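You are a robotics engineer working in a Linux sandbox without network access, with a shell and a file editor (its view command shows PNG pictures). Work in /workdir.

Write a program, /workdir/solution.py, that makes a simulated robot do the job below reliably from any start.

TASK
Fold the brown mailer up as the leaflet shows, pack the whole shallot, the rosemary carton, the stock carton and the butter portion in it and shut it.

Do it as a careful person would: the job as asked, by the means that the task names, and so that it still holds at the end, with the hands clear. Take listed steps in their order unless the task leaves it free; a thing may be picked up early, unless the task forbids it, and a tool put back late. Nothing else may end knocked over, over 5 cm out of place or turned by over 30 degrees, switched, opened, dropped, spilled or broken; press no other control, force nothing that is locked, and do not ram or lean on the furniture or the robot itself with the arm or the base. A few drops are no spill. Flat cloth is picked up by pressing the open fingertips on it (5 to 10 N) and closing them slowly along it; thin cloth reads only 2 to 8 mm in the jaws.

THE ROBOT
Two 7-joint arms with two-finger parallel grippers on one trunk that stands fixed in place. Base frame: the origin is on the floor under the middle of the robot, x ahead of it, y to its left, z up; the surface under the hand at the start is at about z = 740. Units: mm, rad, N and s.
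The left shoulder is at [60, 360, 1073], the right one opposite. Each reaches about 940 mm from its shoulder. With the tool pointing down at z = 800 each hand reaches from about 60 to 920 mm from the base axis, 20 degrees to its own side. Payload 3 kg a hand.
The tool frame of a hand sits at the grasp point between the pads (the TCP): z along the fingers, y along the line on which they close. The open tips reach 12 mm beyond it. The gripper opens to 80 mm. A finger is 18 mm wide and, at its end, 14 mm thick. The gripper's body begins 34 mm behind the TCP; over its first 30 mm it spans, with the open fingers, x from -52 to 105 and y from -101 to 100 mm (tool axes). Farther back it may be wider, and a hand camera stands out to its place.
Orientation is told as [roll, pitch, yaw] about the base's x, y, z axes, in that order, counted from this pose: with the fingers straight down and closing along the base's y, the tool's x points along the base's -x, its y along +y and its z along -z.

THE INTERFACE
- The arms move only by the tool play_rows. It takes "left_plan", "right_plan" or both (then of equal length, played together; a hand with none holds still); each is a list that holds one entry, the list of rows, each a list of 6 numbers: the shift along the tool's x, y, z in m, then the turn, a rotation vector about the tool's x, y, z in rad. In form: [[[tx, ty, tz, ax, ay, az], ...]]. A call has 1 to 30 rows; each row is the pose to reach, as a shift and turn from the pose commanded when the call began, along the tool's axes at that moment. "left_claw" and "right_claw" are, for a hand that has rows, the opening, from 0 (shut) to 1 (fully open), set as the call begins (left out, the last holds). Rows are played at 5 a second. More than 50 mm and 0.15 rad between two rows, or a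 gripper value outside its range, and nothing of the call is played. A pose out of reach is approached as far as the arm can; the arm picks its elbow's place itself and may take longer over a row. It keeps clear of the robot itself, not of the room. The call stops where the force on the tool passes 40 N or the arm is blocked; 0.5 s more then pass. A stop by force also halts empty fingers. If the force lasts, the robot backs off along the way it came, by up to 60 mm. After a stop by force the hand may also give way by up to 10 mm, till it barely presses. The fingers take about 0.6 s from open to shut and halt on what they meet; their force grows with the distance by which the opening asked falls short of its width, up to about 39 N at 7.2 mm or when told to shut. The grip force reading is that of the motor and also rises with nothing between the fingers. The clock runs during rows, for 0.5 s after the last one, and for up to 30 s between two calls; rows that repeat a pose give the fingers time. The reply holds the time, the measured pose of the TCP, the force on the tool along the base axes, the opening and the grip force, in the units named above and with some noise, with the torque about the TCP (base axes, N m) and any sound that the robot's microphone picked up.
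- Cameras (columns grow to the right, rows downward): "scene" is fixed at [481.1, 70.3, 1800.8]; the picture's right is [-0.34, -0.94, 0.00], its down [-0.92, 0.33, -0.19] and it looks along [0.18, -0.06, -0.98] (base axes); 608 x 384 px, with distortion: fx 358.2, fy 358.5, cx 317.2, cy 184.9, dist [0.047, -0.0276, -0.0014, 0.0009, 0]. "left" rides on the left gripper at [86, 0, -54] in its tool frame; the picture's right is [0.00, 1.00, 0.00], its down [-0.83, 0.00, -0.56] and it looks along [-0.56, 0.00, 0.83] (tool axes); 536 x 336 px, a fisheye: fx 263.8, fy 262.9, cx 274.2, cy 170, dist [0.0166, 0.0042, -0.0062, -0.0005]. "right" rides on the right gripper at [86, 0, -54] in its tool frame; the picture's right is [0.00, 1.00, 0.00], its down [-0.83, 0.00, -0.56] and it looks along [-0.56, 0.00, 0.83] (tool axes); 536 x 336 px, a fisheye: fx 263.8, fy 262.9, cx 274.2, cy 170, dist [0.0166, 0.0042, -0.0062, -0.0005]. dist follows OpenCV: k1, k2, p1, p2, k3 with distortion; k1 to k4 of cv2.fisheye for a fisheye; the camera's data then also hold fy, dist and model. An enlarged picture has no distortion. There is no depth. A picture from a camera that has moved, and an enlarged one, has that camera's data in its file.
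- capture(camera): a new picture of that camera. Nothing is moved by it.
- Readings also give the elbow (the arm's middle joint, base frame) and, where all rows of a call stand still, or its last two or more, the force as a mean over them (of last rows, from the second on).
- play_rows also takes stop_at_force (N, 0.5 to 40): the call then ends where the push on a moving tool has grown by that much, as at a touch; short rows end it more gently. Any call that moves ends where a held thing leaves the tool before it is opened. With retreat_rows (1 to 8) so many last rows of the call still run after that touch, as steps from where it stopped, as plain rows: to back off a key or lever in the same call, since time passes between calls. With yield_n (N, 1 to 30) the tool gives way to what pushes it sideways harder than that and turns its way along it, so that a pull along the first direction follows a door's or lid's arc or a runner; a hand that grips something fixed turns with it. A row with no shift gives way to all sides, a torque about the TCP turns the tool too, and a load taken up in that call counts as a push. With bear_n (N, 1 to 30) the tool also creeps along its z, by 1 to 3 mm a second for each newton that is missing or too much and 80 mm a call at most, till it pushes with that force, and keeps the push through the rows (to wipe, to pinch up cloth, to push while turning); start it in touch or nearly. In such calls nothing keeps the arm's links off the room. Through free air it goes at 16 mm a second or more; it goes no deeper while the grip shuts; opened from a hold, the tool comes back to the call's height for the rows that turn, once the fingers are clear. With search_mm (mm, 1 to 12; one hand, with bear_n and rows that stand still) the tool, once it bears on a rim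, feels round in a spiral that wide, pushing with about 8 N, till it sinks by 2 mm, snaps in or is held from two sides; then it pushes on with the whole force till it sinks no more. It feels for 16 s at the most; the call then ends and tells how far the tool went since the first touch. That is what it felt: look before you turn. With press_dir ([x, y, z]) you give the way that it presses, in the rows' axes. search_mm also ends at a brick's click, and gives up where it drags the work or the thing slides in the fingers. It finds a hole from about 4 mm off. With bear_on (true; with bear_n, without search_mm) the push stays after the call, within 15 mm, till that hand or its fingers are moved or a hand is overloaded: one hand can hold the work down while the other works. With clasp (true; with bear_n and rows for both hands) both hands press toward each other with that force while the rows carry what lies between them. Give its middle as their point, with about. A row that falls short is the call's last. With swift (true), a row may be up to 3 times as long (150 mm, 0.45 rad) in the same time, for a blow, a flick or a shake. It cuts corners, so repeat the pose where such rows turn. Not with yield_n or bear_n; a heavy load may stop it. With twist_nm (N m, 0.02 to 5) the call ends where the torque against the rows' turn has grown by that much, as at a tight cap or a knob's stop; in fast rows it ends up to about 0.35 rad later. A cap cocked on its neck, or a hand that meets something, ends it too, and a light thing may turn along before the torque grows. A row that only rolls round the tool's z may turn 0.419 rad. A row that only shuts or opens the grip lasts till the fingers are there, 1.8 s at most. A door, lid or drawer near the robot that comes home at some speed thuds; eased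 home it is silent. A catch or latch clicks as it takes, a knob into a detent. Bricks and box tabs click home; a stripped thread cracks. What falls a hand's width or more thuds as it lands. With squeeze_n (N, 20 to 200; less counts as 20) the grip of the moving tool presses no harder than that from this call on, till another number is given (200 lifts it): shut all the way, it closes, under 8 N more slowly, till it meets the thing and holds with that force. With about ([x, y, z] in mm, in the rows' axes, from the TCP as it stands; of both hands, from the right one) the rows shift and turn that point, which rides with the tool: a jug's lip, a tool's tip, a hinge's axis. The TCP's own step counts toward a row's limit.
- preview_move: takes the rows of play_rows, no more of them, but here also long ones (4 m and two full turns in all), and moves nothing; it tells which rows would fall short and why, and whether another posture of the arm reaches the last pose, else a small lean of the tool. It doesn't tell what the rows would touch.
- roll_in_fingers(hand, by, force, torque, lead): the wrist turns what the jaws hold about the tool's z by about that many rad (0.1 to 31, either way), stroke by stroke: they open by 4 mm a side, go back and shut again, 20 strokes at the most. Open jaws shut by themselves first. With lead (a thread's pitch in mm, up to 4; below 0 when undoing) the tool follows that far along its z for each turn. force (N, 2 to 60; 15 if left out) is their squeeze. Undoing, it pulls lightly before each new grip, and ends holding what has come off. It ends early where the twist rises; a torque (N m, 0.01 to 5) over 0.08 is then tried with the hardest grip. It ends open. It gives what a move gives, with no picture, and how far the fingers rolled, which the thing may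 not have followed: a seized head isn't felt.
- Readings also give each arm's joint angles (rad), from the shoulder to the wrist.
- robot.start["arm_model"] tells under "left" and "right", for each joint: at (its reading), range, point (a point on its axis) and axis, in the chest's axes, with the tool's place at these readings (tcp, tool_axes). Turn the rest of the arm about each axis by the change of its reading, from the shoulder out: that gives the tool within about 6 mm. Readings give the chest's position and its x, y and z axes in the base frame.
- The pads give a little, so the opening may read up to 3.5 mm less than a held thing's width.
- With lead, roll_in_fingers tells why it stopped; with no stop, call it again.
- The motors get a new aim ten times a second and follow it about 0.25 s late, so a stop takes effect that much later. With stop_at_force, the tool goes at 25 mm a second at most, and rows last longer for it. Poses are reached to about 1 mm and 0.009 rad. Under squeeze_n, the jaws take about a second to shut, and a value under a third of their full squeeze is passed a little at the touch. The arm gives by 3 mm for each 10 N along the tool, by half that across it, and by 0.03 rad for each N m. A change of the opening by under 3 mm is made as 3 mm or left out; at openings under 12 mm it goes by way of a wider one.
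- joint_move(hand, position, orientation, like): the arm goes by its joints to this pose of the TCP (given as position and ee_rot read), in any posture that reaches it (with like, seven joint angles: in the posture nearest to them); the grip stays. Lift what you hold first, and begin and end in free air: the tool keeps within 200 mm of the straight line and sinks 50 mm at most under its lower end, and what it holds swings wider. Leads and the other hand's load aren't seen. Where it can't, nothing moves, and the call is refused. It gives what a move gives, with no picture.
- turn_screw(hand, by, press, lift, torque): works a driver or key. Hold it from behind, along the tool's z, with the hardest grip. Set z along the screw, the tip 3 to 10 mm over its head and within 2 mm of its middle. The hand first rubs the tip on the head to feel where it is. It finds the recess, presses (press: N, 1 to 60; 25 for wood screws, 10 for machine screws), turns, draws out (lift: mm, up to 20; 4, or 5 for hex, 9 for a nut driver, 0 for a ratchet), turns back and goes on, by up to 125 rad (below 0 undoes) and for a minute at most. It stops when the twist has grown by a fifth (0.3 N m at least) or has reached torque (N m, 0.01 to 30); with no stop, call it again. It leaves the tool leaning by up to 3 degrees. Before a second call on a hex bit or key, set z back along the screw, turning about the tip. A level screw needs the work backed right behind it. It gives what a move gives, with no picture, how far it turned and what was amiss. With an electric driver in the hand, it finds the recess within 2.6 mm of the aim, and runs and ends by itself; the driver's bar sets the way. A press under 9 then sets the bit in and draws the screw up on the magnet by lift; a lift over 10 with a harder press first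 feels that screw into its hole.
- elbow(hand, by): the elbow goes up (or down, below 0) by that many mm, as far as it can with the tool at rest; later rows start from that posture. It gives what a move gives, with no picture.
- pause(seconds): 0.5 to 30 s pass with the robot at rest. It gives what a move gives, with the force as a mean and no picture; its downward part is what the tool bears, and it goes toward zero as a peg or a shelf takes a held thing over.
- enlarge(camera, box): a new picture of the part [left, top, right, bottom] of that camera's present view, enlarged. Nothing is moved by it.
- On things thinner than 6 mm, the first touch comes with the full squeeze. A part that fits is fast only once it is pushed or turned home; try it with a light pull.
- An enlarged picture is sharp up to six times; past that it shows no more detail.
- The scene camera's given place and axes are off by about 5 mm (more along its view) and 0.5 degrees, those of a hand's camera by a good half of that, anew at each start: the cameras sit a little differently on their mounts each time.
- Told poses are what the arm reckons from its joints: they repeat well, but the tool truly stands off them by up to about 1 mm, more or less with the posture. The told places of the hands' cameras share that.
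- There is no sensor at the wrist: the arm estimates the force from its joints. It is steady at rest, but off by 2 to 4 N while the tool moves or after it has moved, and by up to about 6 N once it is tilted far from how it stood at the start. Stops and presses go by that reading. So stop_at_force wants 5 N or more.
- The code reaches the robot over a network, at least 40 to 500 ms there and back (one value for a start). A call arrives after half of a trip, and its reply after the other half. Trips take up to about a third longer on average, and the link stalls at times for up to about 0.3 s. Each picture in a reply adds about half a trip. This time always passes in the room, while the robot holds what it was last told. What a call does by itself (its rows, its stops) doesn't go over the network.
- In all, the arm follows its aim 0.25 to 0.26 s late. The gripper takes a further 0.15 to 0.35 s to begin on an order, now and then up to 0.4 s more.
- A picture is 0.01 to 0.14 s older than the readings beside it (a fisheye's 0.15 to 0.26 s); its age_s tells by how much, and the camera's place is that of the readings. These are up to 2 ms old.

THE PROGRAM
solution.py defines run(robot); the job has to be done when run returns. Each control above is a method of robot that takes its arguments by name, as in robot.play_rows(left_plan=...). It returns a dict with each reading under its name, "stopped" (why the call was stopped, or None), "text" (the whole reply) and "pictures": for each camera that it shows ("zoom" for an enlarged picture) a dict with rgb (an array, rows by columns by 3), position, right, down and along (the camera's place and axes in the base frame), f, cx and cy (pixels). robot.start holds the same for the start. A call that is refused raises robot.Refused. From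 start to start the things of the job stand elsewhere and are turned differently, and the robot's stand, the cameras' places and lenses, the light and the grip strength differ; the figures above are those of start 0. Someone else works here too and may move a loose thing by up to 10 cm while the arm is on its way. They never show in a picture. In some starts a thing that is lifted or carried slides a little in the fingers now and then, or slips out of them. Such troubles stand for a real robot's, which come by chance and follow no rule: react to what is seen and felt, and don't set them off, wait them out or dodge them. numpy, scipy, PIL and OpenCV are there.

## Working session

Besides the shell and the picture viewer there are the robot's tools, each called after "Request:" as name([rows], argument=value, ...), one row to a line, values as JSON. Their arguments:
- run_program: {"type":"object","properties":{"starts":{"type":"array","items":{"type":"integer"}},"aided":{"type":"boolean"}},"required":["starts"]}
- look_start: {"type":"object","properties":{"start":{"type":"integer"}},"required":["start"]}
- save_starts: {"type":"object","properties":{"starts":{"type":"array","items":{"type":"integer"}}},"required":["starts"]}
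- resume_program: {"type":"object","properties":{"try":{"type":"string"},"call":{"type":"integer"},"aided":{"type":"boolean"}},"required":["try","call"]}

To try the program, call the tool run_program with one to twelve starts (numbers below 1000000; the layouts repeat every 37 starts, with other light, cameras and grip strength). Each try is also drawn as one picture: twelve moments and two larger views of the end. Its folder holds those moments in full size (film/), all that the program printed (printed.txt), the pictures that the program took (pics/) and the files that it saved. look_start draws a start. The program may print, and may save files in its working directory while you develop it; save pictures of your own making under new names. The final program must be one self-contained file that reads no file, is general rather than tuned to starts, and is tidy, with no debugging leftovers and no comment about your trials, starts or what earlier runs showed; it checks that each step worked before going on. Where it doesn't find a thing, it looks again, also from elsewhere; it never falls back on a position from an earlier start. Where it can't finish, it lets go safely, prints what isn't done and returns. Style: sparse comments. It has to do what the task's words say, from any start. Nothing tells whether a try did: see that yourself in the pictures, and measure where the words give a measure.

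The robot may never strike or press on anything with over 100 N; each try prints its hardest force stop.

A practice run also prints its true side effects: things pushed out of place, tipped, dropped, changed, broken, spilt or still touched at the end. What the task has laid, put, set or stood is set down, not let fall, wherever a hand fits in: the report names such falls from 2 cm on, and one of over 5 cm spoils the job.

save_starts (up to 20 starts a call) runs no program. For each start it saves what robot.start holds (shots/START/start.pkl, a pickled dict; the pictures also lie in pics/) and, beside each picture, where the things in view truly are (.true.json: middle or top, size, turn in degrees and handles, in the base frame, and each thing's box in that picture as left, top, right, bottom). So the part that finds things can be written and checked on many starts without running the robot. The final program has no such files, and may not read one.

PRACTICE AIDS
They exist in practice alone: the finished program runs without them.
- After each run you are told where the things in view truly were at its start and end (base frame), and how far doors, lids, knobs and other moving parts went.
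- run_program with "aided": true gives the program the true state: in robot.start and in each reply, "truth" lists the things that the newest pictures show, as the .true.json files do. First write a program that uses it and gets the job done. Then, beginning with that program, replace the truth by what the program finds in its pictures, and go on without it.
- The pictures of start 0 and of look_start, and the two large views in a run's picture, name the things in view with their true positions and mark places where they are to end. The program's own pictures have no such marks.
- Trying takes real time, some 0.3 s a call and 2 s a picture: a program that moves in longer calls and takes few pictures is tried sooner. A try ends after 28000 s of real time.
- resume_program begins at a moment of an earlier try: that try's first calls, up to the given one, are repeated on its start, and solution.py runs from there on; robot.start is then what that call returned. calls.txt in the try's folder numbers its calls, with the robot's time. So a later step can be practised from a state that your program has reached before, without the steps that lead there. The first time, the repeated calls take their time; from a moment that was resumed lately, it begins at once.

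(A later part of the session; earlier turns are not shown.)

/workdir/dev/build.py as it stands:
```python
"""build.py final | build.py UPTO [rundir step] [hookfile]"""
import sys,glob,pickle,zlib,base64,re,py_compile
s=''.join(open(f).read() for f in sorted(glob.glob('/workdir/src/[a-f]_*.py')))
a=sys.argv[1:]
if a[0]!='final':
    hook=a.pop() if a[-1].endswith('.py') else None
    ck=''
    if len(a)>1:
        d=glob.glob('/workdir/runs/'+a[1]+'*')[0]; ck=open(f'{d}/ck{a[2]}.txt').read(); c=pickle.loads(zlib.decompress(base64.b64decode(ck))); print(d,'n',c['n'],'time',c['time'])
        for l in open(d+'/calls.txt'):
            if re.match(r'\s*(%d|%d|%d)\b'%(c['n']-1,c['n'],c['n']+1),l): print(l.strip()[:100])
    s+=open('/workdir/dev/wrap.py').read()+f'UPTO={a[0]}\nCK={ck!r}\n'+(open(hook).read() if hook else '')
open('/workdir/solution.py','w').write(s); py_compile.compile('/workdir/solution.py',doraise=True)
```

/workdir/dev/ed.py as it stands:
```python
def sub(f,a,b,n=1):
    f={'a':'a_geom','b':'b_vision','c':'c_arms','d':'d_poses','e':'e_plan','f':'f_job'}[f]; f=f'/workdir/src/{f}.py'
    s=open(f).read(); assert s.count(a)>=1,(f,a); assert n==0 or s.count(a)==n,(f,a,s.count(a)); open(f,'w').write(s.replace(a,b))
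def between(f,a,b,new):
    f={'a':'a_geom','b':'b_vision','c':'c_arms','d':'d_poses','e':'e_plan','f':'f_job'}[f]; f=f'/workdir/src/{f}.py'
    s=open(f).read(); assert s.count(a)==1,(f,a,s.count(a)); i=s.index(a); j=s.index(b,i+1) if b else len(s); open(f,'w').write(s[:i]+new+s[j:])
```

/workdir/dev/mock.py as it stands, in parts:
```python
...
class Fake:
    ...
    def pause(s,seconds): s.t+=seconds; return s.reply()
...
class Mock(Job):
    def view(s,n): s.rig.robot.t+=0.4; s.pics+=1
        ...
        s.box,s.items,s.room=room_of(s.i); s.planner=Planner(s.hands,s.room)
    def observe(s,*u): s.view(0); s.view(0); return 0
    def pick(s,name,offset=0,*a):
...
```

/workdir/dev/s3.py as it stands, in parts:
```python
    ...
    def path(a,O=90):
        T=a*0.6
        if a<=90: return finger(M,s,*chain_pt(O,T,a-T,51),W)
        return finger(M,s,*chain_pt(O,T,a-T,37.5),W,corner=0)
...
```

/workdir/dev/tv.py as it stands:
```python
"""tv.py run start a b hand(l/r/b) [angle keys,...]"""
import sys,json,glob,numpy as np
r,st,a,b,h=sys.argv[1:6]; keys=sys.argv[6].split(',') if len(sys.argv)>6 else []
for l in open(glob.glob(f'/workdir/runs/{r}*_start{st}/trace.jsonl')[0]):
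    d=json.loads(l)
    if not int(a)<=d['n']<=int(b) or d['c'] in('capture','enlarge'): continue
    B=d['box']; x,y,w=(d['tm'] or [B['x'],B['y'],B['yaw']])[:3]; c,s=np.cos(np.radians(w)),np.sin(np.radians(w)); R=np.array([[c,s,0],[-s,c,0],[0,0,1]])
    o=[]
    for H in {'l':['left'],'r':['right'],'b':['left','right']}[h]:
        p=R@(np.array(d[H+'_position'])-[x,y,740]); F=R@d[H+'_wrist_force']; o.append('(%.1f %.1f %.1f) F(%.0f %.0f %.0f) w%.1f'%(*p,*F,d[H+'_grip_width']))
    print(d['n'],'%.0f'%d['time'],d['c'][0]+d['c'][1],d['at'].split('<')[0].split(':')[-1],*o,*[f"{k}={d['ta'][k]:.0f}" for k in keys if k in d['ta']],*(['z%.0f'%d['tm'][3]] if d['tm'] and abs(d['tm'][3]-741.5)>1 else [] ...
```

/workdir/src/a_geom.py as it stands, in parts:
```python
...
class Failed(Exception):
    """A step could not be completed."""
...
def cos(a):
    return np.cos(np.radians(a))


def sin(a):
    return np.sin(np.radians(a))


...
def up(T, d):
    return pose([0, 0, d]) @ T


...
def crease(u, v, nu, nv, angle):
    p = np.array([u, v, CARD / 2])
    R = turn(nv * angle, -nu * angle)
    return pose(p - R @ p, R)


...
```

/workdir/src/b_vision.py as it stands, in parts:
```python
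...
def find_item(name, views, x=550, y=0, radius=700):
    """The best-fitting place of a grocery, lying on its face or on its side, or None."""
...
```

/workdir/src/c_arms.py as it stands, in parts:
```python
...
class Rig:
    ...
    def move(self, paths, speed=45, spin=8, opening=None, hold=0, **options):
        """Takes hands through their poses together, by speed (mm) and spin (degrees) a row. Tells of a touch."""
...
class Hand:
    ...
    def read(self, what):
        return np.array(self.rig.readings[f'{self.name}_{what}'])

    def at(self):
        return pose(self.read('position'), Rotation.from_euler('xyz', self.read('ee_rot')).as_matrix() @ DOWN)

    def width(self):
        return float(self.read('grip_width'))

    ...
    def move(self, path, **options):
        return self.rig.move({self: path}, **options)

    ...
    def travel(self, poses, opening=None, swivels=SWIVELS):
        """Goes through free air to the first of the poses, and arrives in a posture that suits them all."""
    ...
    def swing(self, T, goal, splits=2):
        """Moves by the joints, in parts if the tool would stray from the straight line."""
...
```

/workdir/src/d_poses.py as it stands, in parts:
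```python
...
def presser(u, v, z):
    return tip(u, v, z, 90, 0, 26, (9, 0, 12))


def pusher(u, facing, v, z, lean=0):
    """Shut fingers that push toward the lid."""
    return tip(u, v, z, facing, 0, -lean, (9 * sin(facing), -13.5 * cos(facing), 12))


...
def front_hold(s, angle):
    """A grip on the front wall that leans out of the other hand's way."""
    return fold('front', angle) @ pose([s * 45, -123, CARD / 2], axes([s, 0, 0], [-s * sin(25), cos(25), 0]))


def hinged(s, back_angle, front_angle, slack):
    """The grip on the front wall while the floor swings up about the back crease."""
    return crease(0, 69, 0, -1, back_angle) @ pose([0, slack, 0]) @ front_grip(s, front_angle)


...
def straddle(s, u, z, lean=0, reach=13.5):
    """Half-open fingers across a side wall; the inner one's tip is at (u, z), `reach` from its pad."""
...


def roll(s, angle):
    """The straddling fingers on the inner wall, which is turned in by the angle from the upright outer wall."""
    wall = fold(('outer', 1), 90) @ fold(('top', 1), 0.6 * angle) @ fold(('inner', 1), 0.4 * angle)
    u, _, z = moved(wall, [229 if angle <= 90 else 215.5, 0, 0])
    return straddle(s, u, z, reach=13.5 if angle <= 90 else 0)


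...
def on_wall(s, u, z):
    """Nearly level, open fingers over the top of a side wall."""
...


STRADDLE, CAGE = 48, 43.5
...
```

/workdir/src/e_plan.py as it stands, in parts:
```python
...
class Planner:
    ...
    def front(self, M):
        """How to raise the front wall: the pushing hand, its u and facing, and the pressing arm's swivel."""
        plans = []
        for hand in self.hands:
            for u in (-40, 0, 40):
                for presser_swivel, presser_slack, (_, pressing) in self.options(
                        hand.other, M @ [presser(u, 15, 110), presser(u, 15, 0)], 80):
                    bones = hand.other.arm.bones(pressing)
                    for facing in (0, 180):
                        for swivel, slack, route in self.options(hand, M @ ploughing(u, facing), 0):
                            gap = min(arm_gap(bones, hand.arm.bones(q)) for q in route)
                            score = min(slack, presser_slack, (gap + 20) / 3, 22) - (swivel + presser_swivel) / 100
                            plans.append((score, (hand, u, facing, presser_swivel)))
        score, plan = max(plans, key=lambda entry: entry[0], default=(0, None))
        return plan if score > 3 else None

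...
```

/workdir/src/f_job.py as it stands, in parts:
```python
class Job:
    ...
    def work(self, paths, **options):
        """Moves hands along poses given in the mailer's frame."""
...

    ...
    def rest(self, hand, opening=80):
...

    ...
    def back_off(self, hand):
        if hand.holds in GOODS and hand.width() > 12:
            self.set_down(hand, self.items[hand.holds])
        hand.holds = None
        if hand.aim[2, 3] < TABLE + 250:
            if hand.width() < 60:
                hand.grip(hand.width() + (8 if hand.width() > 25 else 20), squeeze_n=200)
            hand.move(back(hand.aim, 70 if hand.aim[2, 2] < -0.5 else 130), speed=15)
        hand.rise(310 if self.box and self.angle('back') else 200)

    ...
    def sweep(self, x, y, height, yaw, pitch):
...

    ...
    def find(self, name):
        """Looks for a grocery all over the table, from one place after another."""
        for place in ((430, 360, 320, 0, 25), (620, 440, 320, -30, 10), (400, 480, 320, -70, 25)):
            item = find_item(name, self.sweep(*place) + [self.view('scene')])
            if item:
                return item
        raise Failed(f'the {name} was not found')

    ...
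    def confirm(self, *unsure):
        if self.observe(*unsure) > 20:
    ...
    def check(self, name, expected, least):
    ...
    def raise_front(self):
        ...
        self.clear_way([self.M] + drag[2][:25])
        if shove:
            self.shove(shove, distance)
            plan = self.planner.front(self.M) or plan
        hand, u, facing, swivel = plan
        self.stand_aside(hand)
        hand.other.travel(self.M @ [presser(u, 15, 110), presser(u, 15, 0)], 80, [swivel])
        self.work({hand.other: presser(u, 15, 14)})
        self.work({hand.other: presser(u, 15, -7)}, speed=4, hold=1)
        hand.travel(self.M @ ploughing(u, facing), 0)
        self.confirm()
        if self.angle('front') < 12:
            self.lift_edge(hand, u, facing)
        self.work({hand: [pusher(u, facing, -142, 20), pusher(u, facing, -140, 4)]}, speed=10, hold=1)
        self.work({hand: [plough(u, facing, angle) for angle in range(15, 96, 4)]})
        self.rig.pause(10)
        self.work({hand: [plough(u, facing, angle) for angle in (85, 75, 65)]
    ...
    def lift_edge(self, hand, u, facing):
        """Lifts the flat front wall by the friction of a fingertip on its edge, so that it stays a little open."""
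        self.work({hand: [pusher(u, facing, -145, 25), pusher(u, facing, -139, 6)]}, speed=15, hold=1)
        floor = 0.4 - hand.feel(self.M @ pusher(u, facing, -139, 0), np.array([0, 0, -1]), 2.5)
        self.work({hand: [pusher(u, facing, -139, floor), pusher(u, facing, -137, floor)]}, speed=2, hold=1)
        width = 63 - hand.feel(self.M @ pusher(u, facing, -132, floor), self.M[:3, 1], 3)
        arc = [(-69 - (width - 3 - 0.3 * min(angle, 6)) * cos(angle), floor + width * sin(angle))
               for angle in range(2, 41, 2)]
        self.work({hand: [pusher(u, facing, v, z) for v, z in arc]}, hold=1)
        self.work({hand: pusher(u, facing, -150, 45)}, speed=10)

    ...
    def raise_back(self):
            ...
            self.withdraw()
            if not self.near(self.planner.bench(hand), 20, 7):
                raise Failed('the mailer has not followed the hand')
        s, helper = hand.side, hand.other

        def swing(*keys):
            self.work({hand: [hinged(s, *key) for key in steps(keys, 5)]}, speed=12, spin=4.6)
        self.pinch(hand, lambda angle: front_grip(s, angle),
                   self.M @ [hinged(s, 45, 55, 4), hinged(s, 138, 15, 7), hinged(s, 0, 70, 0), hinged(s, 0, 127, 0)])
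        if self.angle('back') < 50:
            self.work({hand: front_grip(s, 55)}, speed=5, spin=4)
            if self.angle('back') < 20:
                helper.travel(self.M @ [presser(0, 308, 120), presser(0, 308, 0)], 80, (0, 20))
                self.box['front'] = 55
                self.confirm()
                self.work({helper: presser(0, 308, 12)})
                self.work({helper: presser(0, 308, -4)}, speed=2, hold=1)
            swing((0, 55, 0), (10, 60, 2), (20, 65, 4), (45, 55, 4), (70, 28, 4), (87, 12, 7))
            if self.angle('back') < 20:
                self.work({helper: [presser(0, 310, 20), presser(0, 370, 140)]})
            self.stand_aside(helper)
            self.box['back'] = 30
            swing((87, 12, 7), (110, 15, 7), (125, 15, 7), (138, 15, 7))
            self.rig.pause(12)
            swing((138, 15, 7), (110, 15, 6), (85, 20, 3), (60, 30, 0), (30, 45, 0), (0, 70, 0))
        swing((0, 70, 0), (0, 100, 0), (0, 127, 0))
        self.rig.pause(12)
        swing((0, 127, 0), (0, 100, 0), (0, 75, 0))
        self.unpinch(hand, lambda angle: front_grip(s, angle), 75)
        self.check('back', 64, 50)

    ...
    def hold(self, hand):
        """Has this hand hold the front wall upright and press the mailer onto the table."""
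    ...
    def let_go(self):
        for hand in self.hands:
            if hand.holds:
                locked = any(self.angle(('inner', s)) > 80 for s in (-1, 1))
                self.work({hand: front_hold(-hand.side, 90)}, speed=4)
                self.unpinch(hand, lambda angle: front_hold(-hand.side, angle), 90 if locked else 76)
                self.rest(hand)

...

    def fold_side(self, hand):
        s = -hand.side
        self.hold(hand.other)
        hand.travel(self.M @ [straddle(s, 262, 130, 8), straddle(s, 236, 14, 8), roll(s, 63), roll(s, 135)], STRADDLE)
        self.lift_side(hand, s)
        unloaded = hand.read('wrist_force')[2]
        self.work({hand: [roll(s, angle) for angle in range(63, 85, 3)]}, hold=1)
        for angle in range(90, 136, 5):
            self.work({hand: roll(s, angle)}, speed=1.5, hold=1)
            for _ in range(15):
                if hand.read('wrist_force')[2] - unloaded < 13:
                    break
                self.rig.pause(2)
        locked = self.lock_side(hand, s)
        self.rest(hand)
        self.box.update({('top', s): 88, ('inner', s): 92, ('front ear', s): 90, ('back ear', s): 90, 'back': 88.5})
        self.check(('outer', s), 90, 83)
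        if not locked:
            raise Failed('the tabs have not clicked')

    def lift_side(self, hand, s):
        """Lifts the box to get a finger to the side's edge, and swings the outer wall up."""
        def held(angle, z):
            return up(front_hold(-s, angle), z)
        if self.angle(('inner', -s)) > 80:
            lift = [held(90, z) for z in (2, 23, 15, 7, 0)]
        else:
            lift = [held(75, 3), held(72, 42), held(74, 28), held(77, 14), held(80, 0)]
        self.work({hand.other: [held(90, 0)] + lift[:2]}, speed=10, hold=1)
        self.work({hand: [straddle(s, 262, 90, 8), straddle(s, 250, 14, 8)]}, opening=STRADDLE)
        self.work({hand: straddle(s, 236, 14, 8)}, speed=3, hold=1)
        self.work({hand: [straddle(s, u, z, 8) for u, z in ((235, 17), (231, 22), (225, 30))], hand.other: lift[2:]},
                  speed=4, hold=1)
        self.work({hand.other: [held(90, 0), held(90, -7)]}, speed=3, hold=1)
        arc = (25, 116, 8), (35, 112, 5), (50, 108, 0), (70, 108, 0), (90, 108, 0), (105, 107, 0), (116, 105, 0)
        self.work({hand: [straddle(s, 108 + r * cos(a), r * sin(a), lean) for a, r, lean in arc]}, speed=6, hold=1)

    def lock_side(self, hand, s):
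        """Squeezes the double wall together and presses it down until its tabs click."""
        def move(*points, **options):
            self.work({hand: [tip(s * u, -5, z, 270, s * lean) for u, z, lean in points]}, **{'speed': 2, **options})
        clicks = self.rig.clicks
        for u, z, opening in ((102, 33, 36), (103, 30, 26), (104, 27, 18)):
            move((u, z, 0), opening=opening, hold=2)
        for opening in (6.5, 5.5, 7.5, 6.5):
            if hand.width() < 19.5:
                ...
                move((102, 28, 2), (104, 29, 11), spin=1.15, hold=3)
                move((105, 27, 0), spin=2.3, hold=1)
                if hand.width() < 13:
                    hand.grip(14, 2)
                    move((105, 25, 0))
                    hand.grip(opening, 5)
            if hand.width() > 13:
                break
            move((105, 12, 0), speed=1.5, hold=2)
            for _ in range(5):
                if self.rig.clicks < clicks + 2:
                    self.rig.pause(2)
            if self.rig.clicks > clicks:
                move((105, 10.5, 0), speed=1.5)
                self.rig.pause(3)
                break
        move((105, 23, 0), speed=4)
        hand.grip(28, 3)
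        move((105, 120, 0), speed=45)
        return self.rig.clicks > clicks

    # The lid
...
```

```bash
cd /workdir; cp -r src /tmp/src_074; cat > /tmp/e.py <<'E'
import sys; sys.path.insert(0,'dev')
from ed import *
sub('e',"for u in (-40, 0, 40):","for u in (-38, 38):")
sub('f',"presser(u, 15, -7)}, speed=4, hold=1)","presser(u, 15, -3.5)}, speed=3, hold=1)")
between('f',"        self.work({hand: [pusher(u, facing, -145, 25), pusher(u, facing, -139, 6)]}","        width = 63 -",
"""        self.work({hand: [pusher(u, facing, -145, 25), pusher(u, facing, -139, 8)]}, speed=15)
        self.work({hand: pusher(u, facing, -139, 2.5)}, speed=2, hold=2)
        floor = 0.7 + hand.aim[2, 3] - hand.at()[2, 3]
        self.work({hand: [pusher(u, facing, -139, floor), pusher(u, facing, -137, floor)]}, speed=2, hold=1)
""")
sub('f',"            if hand.width() < 60:\n","            if 1 < hand.width() < 60:\n")
sub('f',"hinged(s, 138, 15, 7), hinged(s, 0, 70, 0)","hinged(s, 155, -8, 7), hinged(s, 0, 70, 0)")
between('f',"            swing((87, 12, 7), (110, 15, 7)","        swing((0, 70, 0), (0, 100, 0)",
"""            swing((87, 12, 7), (110, 15, 7), (132, 10, 7), (155, -8, 7))
            self.rig.pause(12)
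            swing((155, -8, 7), (132, 10, 7), (110, 15, 5), (85, 22, 0), (60, 30, 0), (30, 45, 0), (0, 70, 0))
""")
sub('f',"self.check('back', 64, 50)","self.check('back', 78, 50)")
between('f',"    def fold_side(self, hand):","    def lift_side(",
'''    def fold_side(self, hand):
        s = -hand.side
        if self.angle(('inner', s)) > 80:
            return
        self.hold(hand.other)
        hand.travel(self.M @ [straddle(s, 262, 130, 8), straddle(s, 236, 14, 8), roll(s, 63), roll(s, 135)], STRADDLE)
        self.lift_side(hand, s)
        unloaded = hand.read('wrist_force')[2]
        self.work({hand: [roll(s, angle) for angle in range(63, 85, 3)]}, hold=1)
        for angle in range(90, 136, 5):
            self.work({hand: roll(s, angle)}, speed=1.5, hold=1)
            for _ in range(15):
                if hand.read('wrist_force')[2] - unloaded < 13:
                    break
                self.rig.pause(2)
        clicks = self.rig.clicks
        try:
            self.lock_side(hand, s)
        finally:
            if self.rig.clicks > clicks:
                self.box.update({('outer', s): 90, ('top', s): 88, ('inner', s): 92, ('front ear', s): 90,
                                 ('back ear', s): 90, 'back': 88.5})
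        self.rest(hand)
        if self.rig.clicks == clicks:
            raise Failed('the tabs have not clicked')
        self.observe()

''')
between('f',"            move((105, 12, 0), speed=1.5, hold=2)","        move((105, 23, 0), speed=4)",
'''            unloaded = hand.read('wrist_force')[2]
            for z in np.arange(20, 9, -1.5):
                move((105, z, 0), hold=2)
                if hand.read('wrist_force')[2] - unloaded > 24:
                    break
            for _ in range(5):
                if self.rig.clicks < clicks + 2:
                    self.rig.pause(2)
            if self.rig.clicks > clicks:
                self.rig.pause(3)
                break
''')
sub('f',"        move((105, 120, 0), speed=45)\n        return self.rig.clicks > clicks\n","        move((105, 120, 0), speed=45)\n")
between('f',"        for place in ((430, 360, 320, 0, 25), (620","    def observe(",
'''        views = []
        for places in (((430, 360, 320, 0, 25), (620, 440, 320, -30, 10)), ((400, 480, 320, -70, 25),)):
            for place in places:
                views += self.sweep(*place) + [self.view('scene')]
            item = find_item(name, views)
            if item:
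                return item
        raise Failed(f'the {name} was not found')

''')
E
python3 /tmp/e.py && python3 dev/build.py 8 074_start14 2; (python3 dev/mock.py [14] 8 2>&1 | tail -15)
```

```text
/workdir/runs/074_start14 n 175 time 335.9
174 334.9 s joint_move
175 335.9 s play_rows
176 344.1 s joint_move
start 14
   park stock [542, -242, 177] [500, -364, 0]
   park rosemary [400, 329, 86] [440, 376, 0]
   park butter [343, -152, 111] [608, -376, 0]
   front right -38 0
   raise the front wall t=213 n=74 sw=23 pics=13 {'hand': (9, '@raise_front:308')}
   drag left -1 -34 [480. 120.]
   drag right 1 -180 [485.   0.]
   fold in a front ear t=466 n=155 sw=37 pics=33 {'slack': (8, 'lq4@fold_ear:476')}
   fold in a back ear t=497 n=163 sw=38 pics=35 {'hand': (37, '@fold_ear:479')}
   fold in a back ear t=599 n=197 sw=45 pics=43 {'hand': (37, '@fold_ear:479')}
   roll and lock a side wall t=680 n=236 sw=47 pics=45 {'hand': (24, '@fold_side:496')}
   roll and lock a side wall t=781 n=288 sw=49 pics=51 {'hand': (24, '@fold_side:496')}
```

Request:
resume_program(try="074_start14", call=175, aided=true)

```text
start 14: the program ran to its end; ended at 868 s after 269 calls; force stops 5, the hardest at 40 N; side effects: none; picture: runs/075_start14/film.png
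truly, at the start (base frame, mm): brown mailer middle [524.0, 27.0, 742.0], turned -34.0 degrees; whole shallot middle [514.0, 466.0, 755.0], turned 119.0 degrees; brown mailer inside top [526.0, 30.0, 743.0], turned -34.0 degrees; rosemary carton middle [400.0, 329.0, 751.0], turned 86.0 degrees; stock carton middle [542.0, -242.0, 751.0], turned 177.0 degrees; butter portion middle [343.0, -152.0, 751.0], turned 111.0 degrees; brown mailer right front ear middle [580.0, -132.0, 742.0], turned to -0.0 degrees (shut 90.0, open 0.0); brown mailer front wall middle [467.0, -56.0, 742.0], turned to -0.0 degrees (shut 90.0, open 0.0); brown mailer right outer wall middle [639.0, -53.0, 742.0], turned to 0.0 degrees (shut 90.0, open 0.0); brown mailer right wall top middle [668.0, -72.0, 742.0], turned to -0.0 degrees (shut 90.0, open 0.0); brown mailer right inner wall middle [696.0, -92.0, 742.0], turned to -0.0 degrees (shut 90.0, open 0.0); brown mailer left lid wing middle [538.0, 261.0, 742.0], turned to 0.0 degrees (shut 90.0, open 0.0); brown mailer left back ear middle [468.0, 185.0, 742.0], turned to -0.0 degrees (shut 90.0, open 0.0); brown mailer right back ear middle [692.0, 31.0, 742.0], turned to -0.0 degrees (shut 90.0, open 0.0); brown mailer left inner wall middle [351.0, 145.0, 742.0], turned to -0.0 degrees (shut 90.0, open 0.0); brown mailer left wall top middle [380.0, 126.0, 742.0], turned to -0.0 degrees (shut 90.0, open 0.0)
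truly, at the end (base frame, mm): brown mailer middle [491.0, 3.0, 741.0], turned -92.0 degrees; brown mailer inside top [495.0, 3.0, 743.0], turned -92.0 degrees; rosemary carton middle [440.0, 377.0, 751.0], turned 0.0 degrees; stock carton middle [500.0, -364.0, 751.0], turned 180.0 degrees; butter portion middle [608.0, -376.0, 751.0], turned -180.0 degrees; brown mailer right lid wing middle [580.0, -120.0, 871.0], turned to 0.2 degrees (shut 90.0, open 0.0); brown mailer left lid wing middle [586.0, 121.0, 871.0], turned to 0.1 degrees (shut 90.0, open 0.0); brown mailer left inner wall middle [497.0, 212.0, 742.0], turned to -0.0 degrees (shut 90.0, open 0.0); brown mailer right inner wall middle [486.0, -206.0, 742.0], turned to -0.0 degrees (shut 90.0, open 0.0); rosemary seedling middle [455.0, -520.0, 791.0], turned -90.0 degrees; brown mailer left wall top middle [496.0, 177.0, 742.0], turned to -0.0 degrees (shut 90.0, open 0.0); brown mailer right wall top middle [487.0, -172.0, 742.0], turned to -0.0 degrees (shut 90.0, open 0.0); purple basil seedling middle [550.0, -520.0, 791.0], turned -90.0 degrees; brown mailer left front ear middle [447.0, 114.0, 779.0], turned to 79.4 degrees (shut 90.0, open 0.0); brown mailer right front ear middle [441.0, -108.0, 779.0], turned to 77.8 degrees (shut 90.0, open 0.0); brown mailer right back ear middle [537.0, -110.0, 779.0], turned to 77.4 degrees (shut 90.0, open 0.0)
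truly, parts that move: brown mailer right front ear turns from 90 (shut) to 0 (open) degrees: -0 at the start, -0 to 132.2 on the way, 77.8 at the end; brown mailer front wall turns from 90 (shut) to 0 (open) degrees: -0 at the start, -19.4 to 126.1 on the way, 74.9 at the end; brown mailer right outer wall turns from 90 (shut) to 0 (open) degrees: 0 at the start, -1.5 to 0.5 on the way, 0.2 at the end; brown mailer right wall top turns from 90 (shut) to 0 (open) degrees: -0 at the start, -0 to -0 on the way, -0 at the end; brown mailer right inner wall turns from 90 (shut) to 0 (open) degrees: -0 at the start, -0 to -0 on the way, -0 at the end; brown mailer left lid wing turns from 90 (shut) to 0 (open) degrees: 0 at the start, 0 to 0.2 on the way, 0.1 at the end; brown mailer left back ear turns from 90 (shut) to 0 (open) degrees: -0 at the start, -0 to 138.5 on the way, 81.2 at the end; brown mailer right back ear turns from 90 (shut) to 0 (open) degrees: -0 at the start, -0 to 131.4 on the way, 77.4 at the end
```

```bash
cd /workdir; cut -c1-210 runs/075_start14/log.txt; python3 dev/tv.py 075 14 186 230 b back,front,lid | cut -c1-170
```

```text
[176 336] == 2 raise the back wall
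[185 357]   obs confirm:1220<pinch:1416 sh1.00 n392 sp0.6 (537 44 325) err(-0.8 2.1 -0.1) front=55/55
[197 386]   obs raise_back:1459 sh1.00 n288 sp0.7 (479 122 -180) err(1.4 -0.9 -0.1) front=56/55
[208 402]   obs confirm:1220<pinch:1416 sh0.99 n344 sp0.5 (480 121 -180) err(-0.3 0.2 -0.0) front=53/55
[215 410]   obs confirm:1220<raise_back:1474 sh0.95 n311 sp0.6 (482 122 -180) err(-1.7 -1.3 -0.2) front=56/54
[232 482]   obs check:1225<raise_back:1489 sh0.94 n306 sp0.7 (482 127 -180) err(0.5 -4.9 0.1) front=78/74 back=68/65 lid=0/11
[232 482]    ok cpu7 real698 (482 127 -180) err(0.5 -4.9 0.1) front=78/74 back=68/65 lid=0/11
[232 482] == 3 fold in a front ear
[240 496]   obs confirm:1220<pinch:1416 sh1.00 n261 sp0.7 (483 118 -180) err(-0.4 4.0 0.1) front=70/74 back=73/65 lid=0/11
[251 517]   obs centre:1511<hold:1518 sh0.99 n267 sp0.5 (487 -1 -90) err(1.0 2.2 0.3) front=68/70 back=75/68 lid=0/11
[256 521]   obs confirm:1220<pinch:1416 sh0.97 n265 sp0.6 (487 -1 -90) err(1.1 2.2 0.3) front=68/70 back=75/68 lid=0/11
[263 529]   obs confirm:1220<hold:1526 sh0.94 n198 sp0.7 (484 1 -91) err(0.0 -4.0 -1.3) front=91/90 back=76/69 lid=0/11
[272 554]   obs check:1225<fold_ear:1553 sh0.97 n180 sp0.7 (488 1 -90) err(0.1 -0.4 -0.2) front=89/90 back=77/69 lid=0/11 Lfe=84/80
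[272 554]    ok cpu2 real835 (488 1 -90) err(0.1 -0.4 -0.2) front=89/90 back=77/69 lid=0/11 Lfe=84/80
[272 554] == 4 fold in a back ear
[281 580]   obs check:1225<fold_ear:1553 sh0.93 n169 sp0.7 (490 1 -89) err(0.1 2.4 0.6) front=88/90 back=86/78 lid=0/11 Lfe=82/80 Lbe=79
[281 580]    ok cpu1 real903 (490 1 -89) err(0.1 2.4 0.6) front=88/90 back=86/78 lid=0/11 Lfe=82/80 Lbe=79
[281 580] == 5 fold in a front ear
[294 598]   obs confirm:1220<pinch:1416 sh0.99 n266 sp0.5 (491 3 -89) err(-1.1 1.2 -0.0) front=74/75 back=84/77 lid=0/12 Lfe=84/80 Lbe=78/82
[301 606]   obs confirm:1220<hold:1526 sh0.98 n191 sp0.7 (492 1 -89) err(1.0 -0.1 0.4) front=92/90 back=84/76 lid=0/12 Lfe=84/80 Lbe=77/81
[310 631]   obs check:1225<fold_ear:1553 sh0.99 n185 sp0.7 (492 1 -89) err(0.6 0.2 0.3) front=91/90 back=84/76 lid=0/12 Lfe=84/80 Lbe=77/81 Rfe=76/78
[310 631]    ok cpu1 real997 (492 1 -89) err(0.6 0.2 0.3) front=91/90 back=84/76 lid=0/12 Lfe=84/80 Lbe=77/81 Rfe=76/78
[310 631] == 6 fold in a back ear
[323 664]   obs check:1225<fold_ear:1553 sh0.97 n193 sp0.7 (494 2 -88) err(1.1 -0.3 0.2) front=91/89 back=92/82 lid=0/14 Lfe=84/80 Lbe=77/81 Rfe=76/78 Rbe=48/78
[323 664] Trouble: the crease ('back ear', 1) stands at 48 degrees
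[331 674]   obs 1806 sh0.98 n351 sp0.4 (496 4 -90) err(-0.4 -0.2 0.3) front=75 back=89 Lfe=84/80 Lbe=75 Rfe=78/78 Rbe=49
[336 678]   obs confirm:1220<pinch:1416 sh0.99 n269 sp0.4 (497 5 -90) err(-1.3 1.5 -0.2) front=73/75 back=89/80 lid=0/14 Lfe=86/80 Lbe=74/81 Rfe=78/78 Rbe=49
[343 686]   obs confirm:1220<hold:1526 sh0.99 n222 sp0.7 (499 3 -90) err(1.2 0.2 0.2) front=89/89 back=88/78 lid=0/14 Lfe=86/80 Lbe=74/81 Rfe=78/78 Rbe=49/77
[352 712]   obs check:1225<fold_ear:1553 sh0.99 n217 sp0.7 (500 2 -90) err(1.4 0.6 0.1) front=89/89 back=85/76 lid=0/14 Lfe=86/80 Lbe=73/81 Rfe=78/78 Rbe=48/78
[352 712] Trouble: the crease ('back ear', 1) stands at 48 degrees
[360 722]   obs 1806 sh0.99 n356 sp0.4 (501 6 -91) err(0.0 -0.7 0.4) front=75 back=85 Lfe=85/80 Lbe=72 Rfe=80/78 Rbe=49
[365 727]   obs confirm:1220<pinch:1416 sh0.99 n282 sp0.5 (503 7 -92) err(-0.9 0.9 -0.1) front=73/75 back=85/76 lid=0/13 Lfe=86/80 Lbe=70/81 Rfe=79/78 Rbe=48
[372 735]   obs confirm:1220<hold:1526 sh1.00 n216 sp0.7 (504 5 -92) err(1.2 0.3 -0.0) front=90/90 back=85/76 lid=0/13 Lfe=86/80 Lbe=70/81 Rfe=78/78 Rbe=48/77
[382 764]   obs check:1225<fold_ear:1553 sh1.00 n215 sp0.7 (504 4 -92) err(1.7 0.3 0.2) front=90/90 back=83/74 lid=0/13 Lfe=86/80 Lbe=69/81 Rfe=77/78 Rbe=54/78
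[382 764] Trouble: the crease ('back ear', 1) stands at 54 degrees
[390 775]   obs 1806 sh0.99 n359 sp0.4 (507 8 -93) err(0.0 0.0 0.5) front=75 back=83 Lfe=85/80 Lbe=70 Rfe=79/78 Rbe=55
[401 791]   obs confirm:1220<pinch:1416 sh0.99 n313 sp0.5 (509 8 -93) err(0.1 2.3 0.3) front=73/75 back=81/74 lid=0/13 Lfe=85/80 Lbe=71 Rfe=79/78 Rbe=74/77
[413 809]   obs centre:1511<hold:1518 sh0.97 n265 sp0.5 (486 1 -90) err(0.4 1.3 0.2) front=71/73 back=82/74 lid=0/13 Lfe=85/80 Lbe=71 Rfe=81/78 Rbe=76/77
[421 822]   obs confirm:1220<pinch:1416 sh0.98 n288 sp0.5 (487 3 -90) err(-0.9 1.5 -0.3) front=70/73 back=83/74 lid=0/13 Lfe=87/80 Lbe=71/81 Rfe=79/78 Rbe=75
[428 830]   obs confirm:1220<hold:1526 sh1.00 n183 sp0.7 (489 -0 -90) err(1.1 1.0 0.1) front=89/90 back=84/75 lid=0/13 Lfe=87/79 Lbe=70/81 Rfe=79/78 Rbe=75/77
[438 858]   obs check:1225<fold_ear:1553 sh0.99 n181 sp0.7 (489 -1 -90) err(1.5 0.3 -0.1) front=89/90 back=82/73 lid=0/13 Lfe=87/79 Lbe=70/81 Rfe=79/78 Rbe=60/78
[438 858] Trouble: the crease ('back ear', 1) stands at 60 degrees
[444 868] Trouble: the crease ('back ear', 1) stands at 60 degrees
[444 868] NOT DONE fold in a back ear
186 358 pl 1418 (-26.8 -120.2 77.9) F(-2 -3 1) w32.2 (197.4 -621.1 309.8) F(0 -0 0) w80.0 back=0 front=55  
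187 360 pl 1419 (-27.2 -97.0 45.3) F(1 -2 0) w32.2 (197.5 -620.9 309.8) F(0 -0 0) w80.0 back=0 front=55  
188 362 pl 1420 (-27.5 -98.7 45.2) F(1 -2 0) w2.8 (196.0 -623.1 309.8) F(0 -0 0) w80.0 back=0 front=55  
189 364 pl 1434 (-27.1 -72.1 54.6) F(-3 -1 3) w2.8 (199.2 -623.3 309.8) F(1 -1 -0) w80.0 back=1 front=87  
190 371 pl 1437 (-27.2 -72.2 57.7) F(0 -1 2) w2.8 (371.6 -386.8 309.8) F(1 0 0) w80.0 back=2 front=86 z744  
191 378 pl 1437 (-25.1 -71.3 57.7) F(1 1 3) w2.8 (220.8 659.4 309.8) F(0 -0 1) w80.0 back=2 front=85 z744  
192 381 pl 1437 (-25.4 -71.6 55.0) F(0 -0 3) w2.8 (143.6 698.6 309.8) F(-1 -1 0) w80.0 back=1 front=86 z743  
193 383 pl 1426 (-25.4 -94.1 47.1) F(1 1 2) w2.8 (138.3 701.4 309.7) F(-1 0 -0) w80.0 back=0 front=59  
194 385 pl 1428 (-25.6 -94.0 47.1) F(1 0 2) w25.7 (140.1 701.0 309.8) F(-1 0 -0) w80.0 back=-0 front=55  
195 386 pl 1429 (-25.6 -134.6 140.5) F(3 0 1) w25.7 (139.9 700.7 309.8) F(-1 -0 0) w80.0 back=-0 front=55  
198 388 pl 1152 (-25.6 -134.4 140.3) F(3 0 1) w33.8 (140.1 700.9 309.8) F(-0 -0 0) w80.0 back=-0 front=55  
199 390 pl 1153 (-25.7 -169.9 201.0) F(2 1 2) w33.8 (140.5 700.8 309.7) F(-0 -0 -1) w80.0 front=55  
200 392 jo 1134 (-7.9 -184.1 255.0) F(0 0 2) w33.8 (140.6 700.9 309.8) F(0 -0 -0) w80.0 front=55  
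201 394 jo 1134 (10.2 -198.9 280.1) F(2 0 3) w33.8 (140.4 701.1 309.7) F(0 1 0) w80.0 front=55  
202 395 pl 1134 (10.4 -198.8 279.9) F(2 1 2) w80.0 (140.3 700.9 309.8) F(-0 -0 0) w80.0 front=55  
203 397 jo 1134 (10.2 -199.2 280.0) F(2 -0 3) w80.0 (9.8 440.5 279.7) F(-1 1 -0) w80.0 front=55 lid=0  
204 398 pl 1134 (10.1 -199.1 280.0) F(2 0 3) w80.0 (9.8 441.0 279.9) F(-1 1 -1) w80.0 front=55 lid=0  
205 401 pl 1414 (27.5 -144.4 170.5) F(3 -2 2) w31.6 (10.1 441.1 280.1) F(-1 0 -0) w80.0 back=-0 front=55  
206 402 pl 1415 (27.5 -143.9 139.6) F(4 0 3) w31.6 (10.0 440.9 280.1) F(-1 1 -1) w80.0 back=-0 front=55  
209 404 pl 1418 (25.7 -124.8 76.4) F(3 -1 4) w31.6 (9.9 441.0 280.0) F(-1 0 0) w80.0 back=-0 front=55  
210 405 pl 1419 (25.8 -100.0 44.2) F(2 -1 2) w31.6 (10.0 441.0 280.0) F(-1 -0 -0) w80.0 back=-0 front=55  
211 407 pl 1420 (25.9 -100.1 44.2) F(2 -1 2) w2.8 (10.0 441.0 280.0) F(-1 -0 -0) w80.0 back=0 front=53  
212 408 pl 1470 (26.2 -99.3 45.3) F(2 -1 2) w2.8 (10.6 440.9 280.0) F(-1 -0 -0) w80.0 back=0 front=54  
213 410 pl 1472 (26.3 -99.3 45.3) F(1 0 2) w2.8 (1.7 305.0 134.1) F(-0 -1 -1) w80.0 back=0 front=54 lid=0  
216 411 pl 1475 (26.6 -99.3 45.3) F(2 -0 2) w2.8 (-2.3 304.1 27.2) F(-1 0 -0) w80.0 front=54 lid=0  
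217 414 pl 1476 (26.1 -100.1 45.5) F(3 1 2) w2.8 (-1.8 302.7 17.3) F(5 -1 21) w80.0 front=54 lid=0  
218 420 pl 1466 (24.3 25.6 191.7) F(5 -3 16) w2.8 (6.3 261.6 17.3) F(2 -1 20) w80.0 back=85 front=16 lid=-0 z810  
219 423 pl 1479 (25.9 15.3 191.7) F(5 -3 16) w2.8 (-2.0 311.9 155.2) F(-1 -2 -1) w80.0 back=85 front=16 z810  
220 426 pl 1137 (26.0 15.3 191.5) F(5 -3 16) w2.8 (138.9 647.2 310.2) F(-1 -1 1) w80.0 back=85 front=16 lid=0 z810  
221 432 pl 1466 (45.4 157.6 90.2) F(2 2 4) w2.8 (255.4 591.9 310.0) F(0 0 0) w80.0 back=139 front=-18 lid=28 z787  
222 444 pa 1483 (45.5 157.9 89.7) F(2 3 3) w2.8 (256.2 591.7 309.9) F(0 0 -0) w80.0 back=139 front=-19 lid=29 z786  
223 451 pl 1466 (25.9 16.2 192.3) F(6 1 18) w2.8 (139.0 682.4 310.0) F(-0 -0 -0) w80.0 back=87 front=11 lid=11 z810  
224 457 pl 1466 (25.6 -88.4 51.9) F(3 0 3) w2.8 (135.1 702.3 309.9) F(-0 -1 -0) w80.0 back=65 front=69 lid=11  
225 461 pl 1466 (25.8 -36.9 45.1) F(2 1 4) w2.8 (139.2 702.0 309.9) F(-1 1 0) w80.0 back=55 front=126 lid=11  
226 474 pa 1486 (25.9 -36.9 45.1) F(1 2 4) w2.8 (140.4 702.0 309.9) F(-1 1 0) w80.0 back=55 front=126 lid=11  
227 478 pl 1466 (25.7 -82.8 53.4) F(3 2 2) w2.8 (136.4 703.2 309.8) F(-0 0 1) w80.0 back=65 front=75 lid=11  
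228 479 pl 1426 (25.7 -82.9 53.4) F(2 1 1) w2.8 (136.4 703.1 309.9) F(-0 0 1) w80.0 back=65 front=75 lid=11  
229 481 pl 1428 (26.0 -82.9 53.1) F(2 1 2) w25.7 (134.5 703.5 309.9) F(-0 0 1) w80.0 back=65 front=74 lid=11  
230 482 pl 1429 (26.9 -103.7 139.9) F(2 1 1) w25.7 (135.2 703.2 309.8) F(-0 0 -0) w80.0 back=65 front=74 lid=11  
```

```bash
cd /workdir; cat > /tmp/e.py <<'E'
import sys; sys.path.insert(0,'dev')
from ed import *
sub('f',"hinged(s, 155, -8, 7), hinged(s, 0, 70, 0)","hinged(s, 138, 15, 7), hinged(s, 0, 70, 0)")
between('f',"            swing((87, 12, 7), (110, 15, 7)","        swing((0, 70, 0), (0, 100, 0)",
"""            swing((87, 12, 7), (110, 15, 7), (125, 15, 7), (138, 15, 7))
            self.rig.pause(12)
            swing((138, 15, 7), (110, 15, 6), (85, 20, 3), (60, 30, 0), (30, 45, 0), (0, 70, 0))
""")
sub('f',"self.check('back', 78, 50)","self.check('back', 64, 50)")
sub('d',"def roll(s, angle):",'''def side_arc(s, *angles):
    """The straddling fingers behind the side, by their angle about its crease."""
    keys = (25, 35, 50, 90, 105, 116)
    radii, leans = np.interp(angles, keys, (116, 112, 108, 108, 107, 105)), np.interp(angles, keys[:3], (8, 5, 0))
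    return [straddle(s, 108 + r * cos(a), r * sin(a), lean) for a, r, lean in zip(angles, radii, leans)]


def roll(s, angle):''')
between('f',"    def fold_side(self, hand):","    def lock_side(",
'''    def fold_side(self, hand):
        s, holder = -hand.side, hand.other
        if self.angle(('outer', s)) > 80:
            return
        self.hold(holder)
        hand.travel(self.M @ [straddle(s, 262, 130, 8), straddle(s, 236, 14, 8), roll(s, 63), roll(s, 135)], STRADDLE)
        self.lift_side(hand, s)
        self.work({hand: side_arc(s, 25, 35, 50, 70, 90, 105, 116)}, speed=6, hold=1)
        self.box.update({('outer', s): 48, ('top', s): 30})
        if self.angle(('outer', -s)) < 80:
            self.rig.pause(3)
            self.work({hand: side_arc(s, 105, 90, 70, 52)}, speed=12)
            self.press_ears(holder)
            self.work({hand: side_arc(s, 52, 70, 90, 105, 116)}, speed=8, hold=1)
        self.box.update({('top', s): 50, ('inner', s): 55})
        self.work({hand: [roll(s, angle) for angle in range(63, 136, 3)]}, speed=2, hold=1)
        clicks = self.rig.clicks
        try:
            self.lock_side(hand, s)
        finally:
            if self.rig.clicks > clicks:
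                self.box.update({('outer', s): 90, ('top', s): 85, ('inner', s): 95, ('front ear', s): 90,
                                 ('back ear', s): 90, 'front': 89, 'back': 88.5})
        if not holder.holds:
            self.work({holder: [on_wall(-s, 94, 10), on_wall(-s, 230, 60)]}, speed=25)
            self.rest(holder)
        self.rest(hand)
        if self.rig.clicks == clicks:
            raise Failed('the tabs have not clicked')
        self.observe()

    def lift_side(self, hand, s):
        """Lifts the box to get a finger to the side's edge."""
        def held(angle, z):
            return up(front_hold(-s, angle), z)
        if self.angle(('outer', -s)) > 80:
            lift = [held(90, z) for z in (2, 23, 15, 7, 0)]
        else:
            lift = [held(75, 3), held(72, 42), held(74, 28), held(77, 14), held(80, 0)]
        self.work({hand.other: [held(90, 0)] + lift[:2]}, speed=10, hold=1)
        self.work({hand: [straddle(s, 262, 90, 8), straddle(s, 250, 14, 8)]}, opening=STRADDLE)
        self.work({hand: straddle(s, 236, 14, 8)}, speed=3, hold=1)
        self.work({hand: [straddle(s, u, z, 8) for u, z in ((235, 17), (231, 22), (225, 30))], hand.other: lift[2:]},
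                  speed=4, hold=1)
        self.work({hand.other: [held(90, 0), held(90, -7)]}, speed=3, hold=1)

    def press_ears(self, hand):
        """Holds the front and the back wall upright at once, by a finger on each one's ear."""
        s = -hand.side
        self.let_go()
        hand.travel(self.M @ [on_wall(s, 220, 60), on_wall(s, 94, -10)], 80, (0, 20))
        self.confirm()
        self.work({hand: [on_wall(s, 150, 14), on_wall(s, 94, 7)]})
        for z, opening in np.linspace((0, 80), (-12, 44), 7):
            self.work({hand: on_wall(s, 94, z)}, speed=2, opening=opening, hold=1)
        self.work({hand: on_wall(s, 94, -15)}, speed=1.5, hold=1)

''')
sub('f',"locked = any(self.angle(('inner', s)) > 80 for s in (-1, 1))","locked = any(self.angle(('outer', s)) > 80 for s in (-1, 1))")
E
python3 /tmp/e.py && python3 dev/build.py 15 074_start14 7; (python3 dev/mock.py [14] 99 2>&1 | tail -12)
```

```text
/workdir/runs/074_start14 n 322 time 661.8
321 661.9 s capture
322 662.0 s capture
323 664.8 s joint_move
start 14
   park stock [542, -242, 177] [500, -364, 0]
   park rosemary [400, 329, 86] [440, 376, 0]
   park butter [343, -152, 111] [608, -376, 0]
   front right -38 0
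   raise the front wall t=213 n=74 sw=23 pics=13 {'hand': (9, '@raise_front:308')}
   drag left -1 -34 [480. 120.]
   drag right 1 -180 [485.   0.]
   fold in a front ear t=464 n=155 sw=37 pics=33 {'slack': (8, 'lq4@fold_ear:476')}
   roll and lock a side wall t=729 n=252 sw=52 pics=47 {'hand': (34, '@fold_side:493')}
   roll and lock a side wall t=815 n=290 sw=54 pics=53 {'hand': (24, '@fold_side:501')}
```

Request:
resume_program(try="074_start14", call=322, aided=true)

```text
start 14: the program ran to its end; ended at 922 s after 164 calls; force stops 1, the hardest at 40 N; side effects: none; picture: runs/076_start14/film.png
truly, at the start (base frame, mm): brown mailer middle [524.0, 27.0, 742.0], turned -34.0 degrees; whole shallot middle [514.0, 466.0, 755.0], turned 119.0 degrees; brown mailer inside top [526.0, 30.0, 743.0], turned -34.0 degrees; rosemary carton middle [400.0, 329.0, 751.0], turned 86.0 degrees; stock carton middle [542.0, -242.0, 751.0], turned 177.0 degrees; butter portion middle [343.0, -152.0, 751.0], turned 111.0 degrees; brown mailer right front ear middle [580.0, -132.0, 742.0], turned to -0.0 degrees (shut 90.0, open 0.0); brown mailer front wall middle [467.0, -56.0, 742.0], turned to -0.0 degrees (shut 90.0, open 0.0); brown mailer right outer wall middle [639.0, -53.0, 742.0], turned to 0.0 degrees (shut 90.0, open 0.0); brown mailer right wall top middle [668.0, -72.0, 742.0], turned to -0.0 degrees (shut 90.0, open 0.0); brown mailer right inner wall middle [696.0, -92.0, 742.0], turned to -0.0 degrees (shut 90.0, open 0.0); brown mailer left lid wing middle [538.0, 261.0, 742.0], turned to 0.0 degrees (shut 90.0, open 0.0); brown mailer left back ear middle [468.0, 185.0, 742.0], turned to -0.0 degrees (shut 90.0, open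 0.0); brown mailer right back ear middle [692.0, 31.0, 742.0], turned to -0.0 degrees (shut 90.0, open 0.0); brown mailer left inner wall middle [351.0, 145.0, 742.0], turned to -0.0 degrees (shut 90.0, open 0.0); brown mailer left wall top middle [380.0, 126.0, 742.0], turned to -0.0 degrees (shut 90.0, open 0.0)
truly, at the end (base frame, mm): brown mailer middle [489.0, 1.0, 741.0], turned -90.0 degrees; whole shallot middle [514.0, 466.0, 755.0], turned 119.0 degrees; brown mailer inside top [493.0, 1.0, 743.0], turned -90.0 degrees; rosemary carton middle [440.0, 377.0, 751.0], turned 0.0 degrees; stock carton middle [500.0, -364.0, 751.0], turned 180.0 degrees; butter portion middle [608.0, -376.0, 751.0], turned -180.0 degrees; brown mailer left lid wing middle [561.0, 121.0, 874.0], turned to 0.2 degrees (shut 90.0, open 0.0); brown mailer right lid wing middle [559.0, -120.0, 874.0], turned to 0.2 degrees (shut 90.0, open 0.0); brown mailer left inner wall middle [490.0, 205.0, 764.0], turned to 0.9 degrees (shut 90.0, open 0.0); brown mailer right wall top middle [488.0, -104.0, 805.0], turned to 81.2 degrees (shut 90.0, open 0.0); rosemary seedling middle [455.0, -520.0, 791.0], turned -90.0 degrees; brown mailer left wall top middle [490.0, 175.0, 747.0], turned to 25.8 degrees (shut 90.0, open 0.0); purple basil seedling middle [550.0, -520.0, 791.0], turned -90.0 degrees; brown mailer left front ear middle [450.0, 115.0, 772.0], turned to 73.4 degrees (shut 90.0, open 0.0); golden thyme seedling middle [360.0, -520.0, 791.0], turned -90.0 degrees; brown mailer right outer wall middle [488.0, -108.0, 773.0], turned to 89.6 degrees (shut 90.0, open 0.0)
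truly, parts that move: brown mailer right front ear turns from 90 (shut) to 0 (open) degrees: -0 at the start, -0 to 136.2 on the way, 89.6 at the end; brown mailer front wall turns from 90 (shut) to 0 (open) degrees: -0 at the start, -0 to 126.4 on the way, 90.1 at the end; brown mailer right outer wall turns from 90 (shut) to 0 (open) degrees: 0 at the start, -1.1 to 90.4 on the way, 89.6 at the end; brown mailer right wall top turns from 90 (shut) to 0 (open) degrees: -0 at the start, -0 to 98.4 on the way, 81.2 at the end; brown mailer right inner wall turns from 90 (shut) to 0 (open) degrees: -0 at the start, -0 to 119.9 on the way, 98.1 at the end; brown mailer left lid wing turns from 90 (shut) to 0 (open) degrees: 0 at the start, 0 to 0.3 on the way, 0.2 at the end; brown mailer left back ear turns from 90 (shut) to 0 (open) degrees: -0 at the start, -0 to 138.4 on the way, 81.4 at the end; brown mailer right back ear turns from 90 (shut) to 0 (open) degrees: -0 at the start, -0 to 141.3 on the way, 89.6 at the end
```

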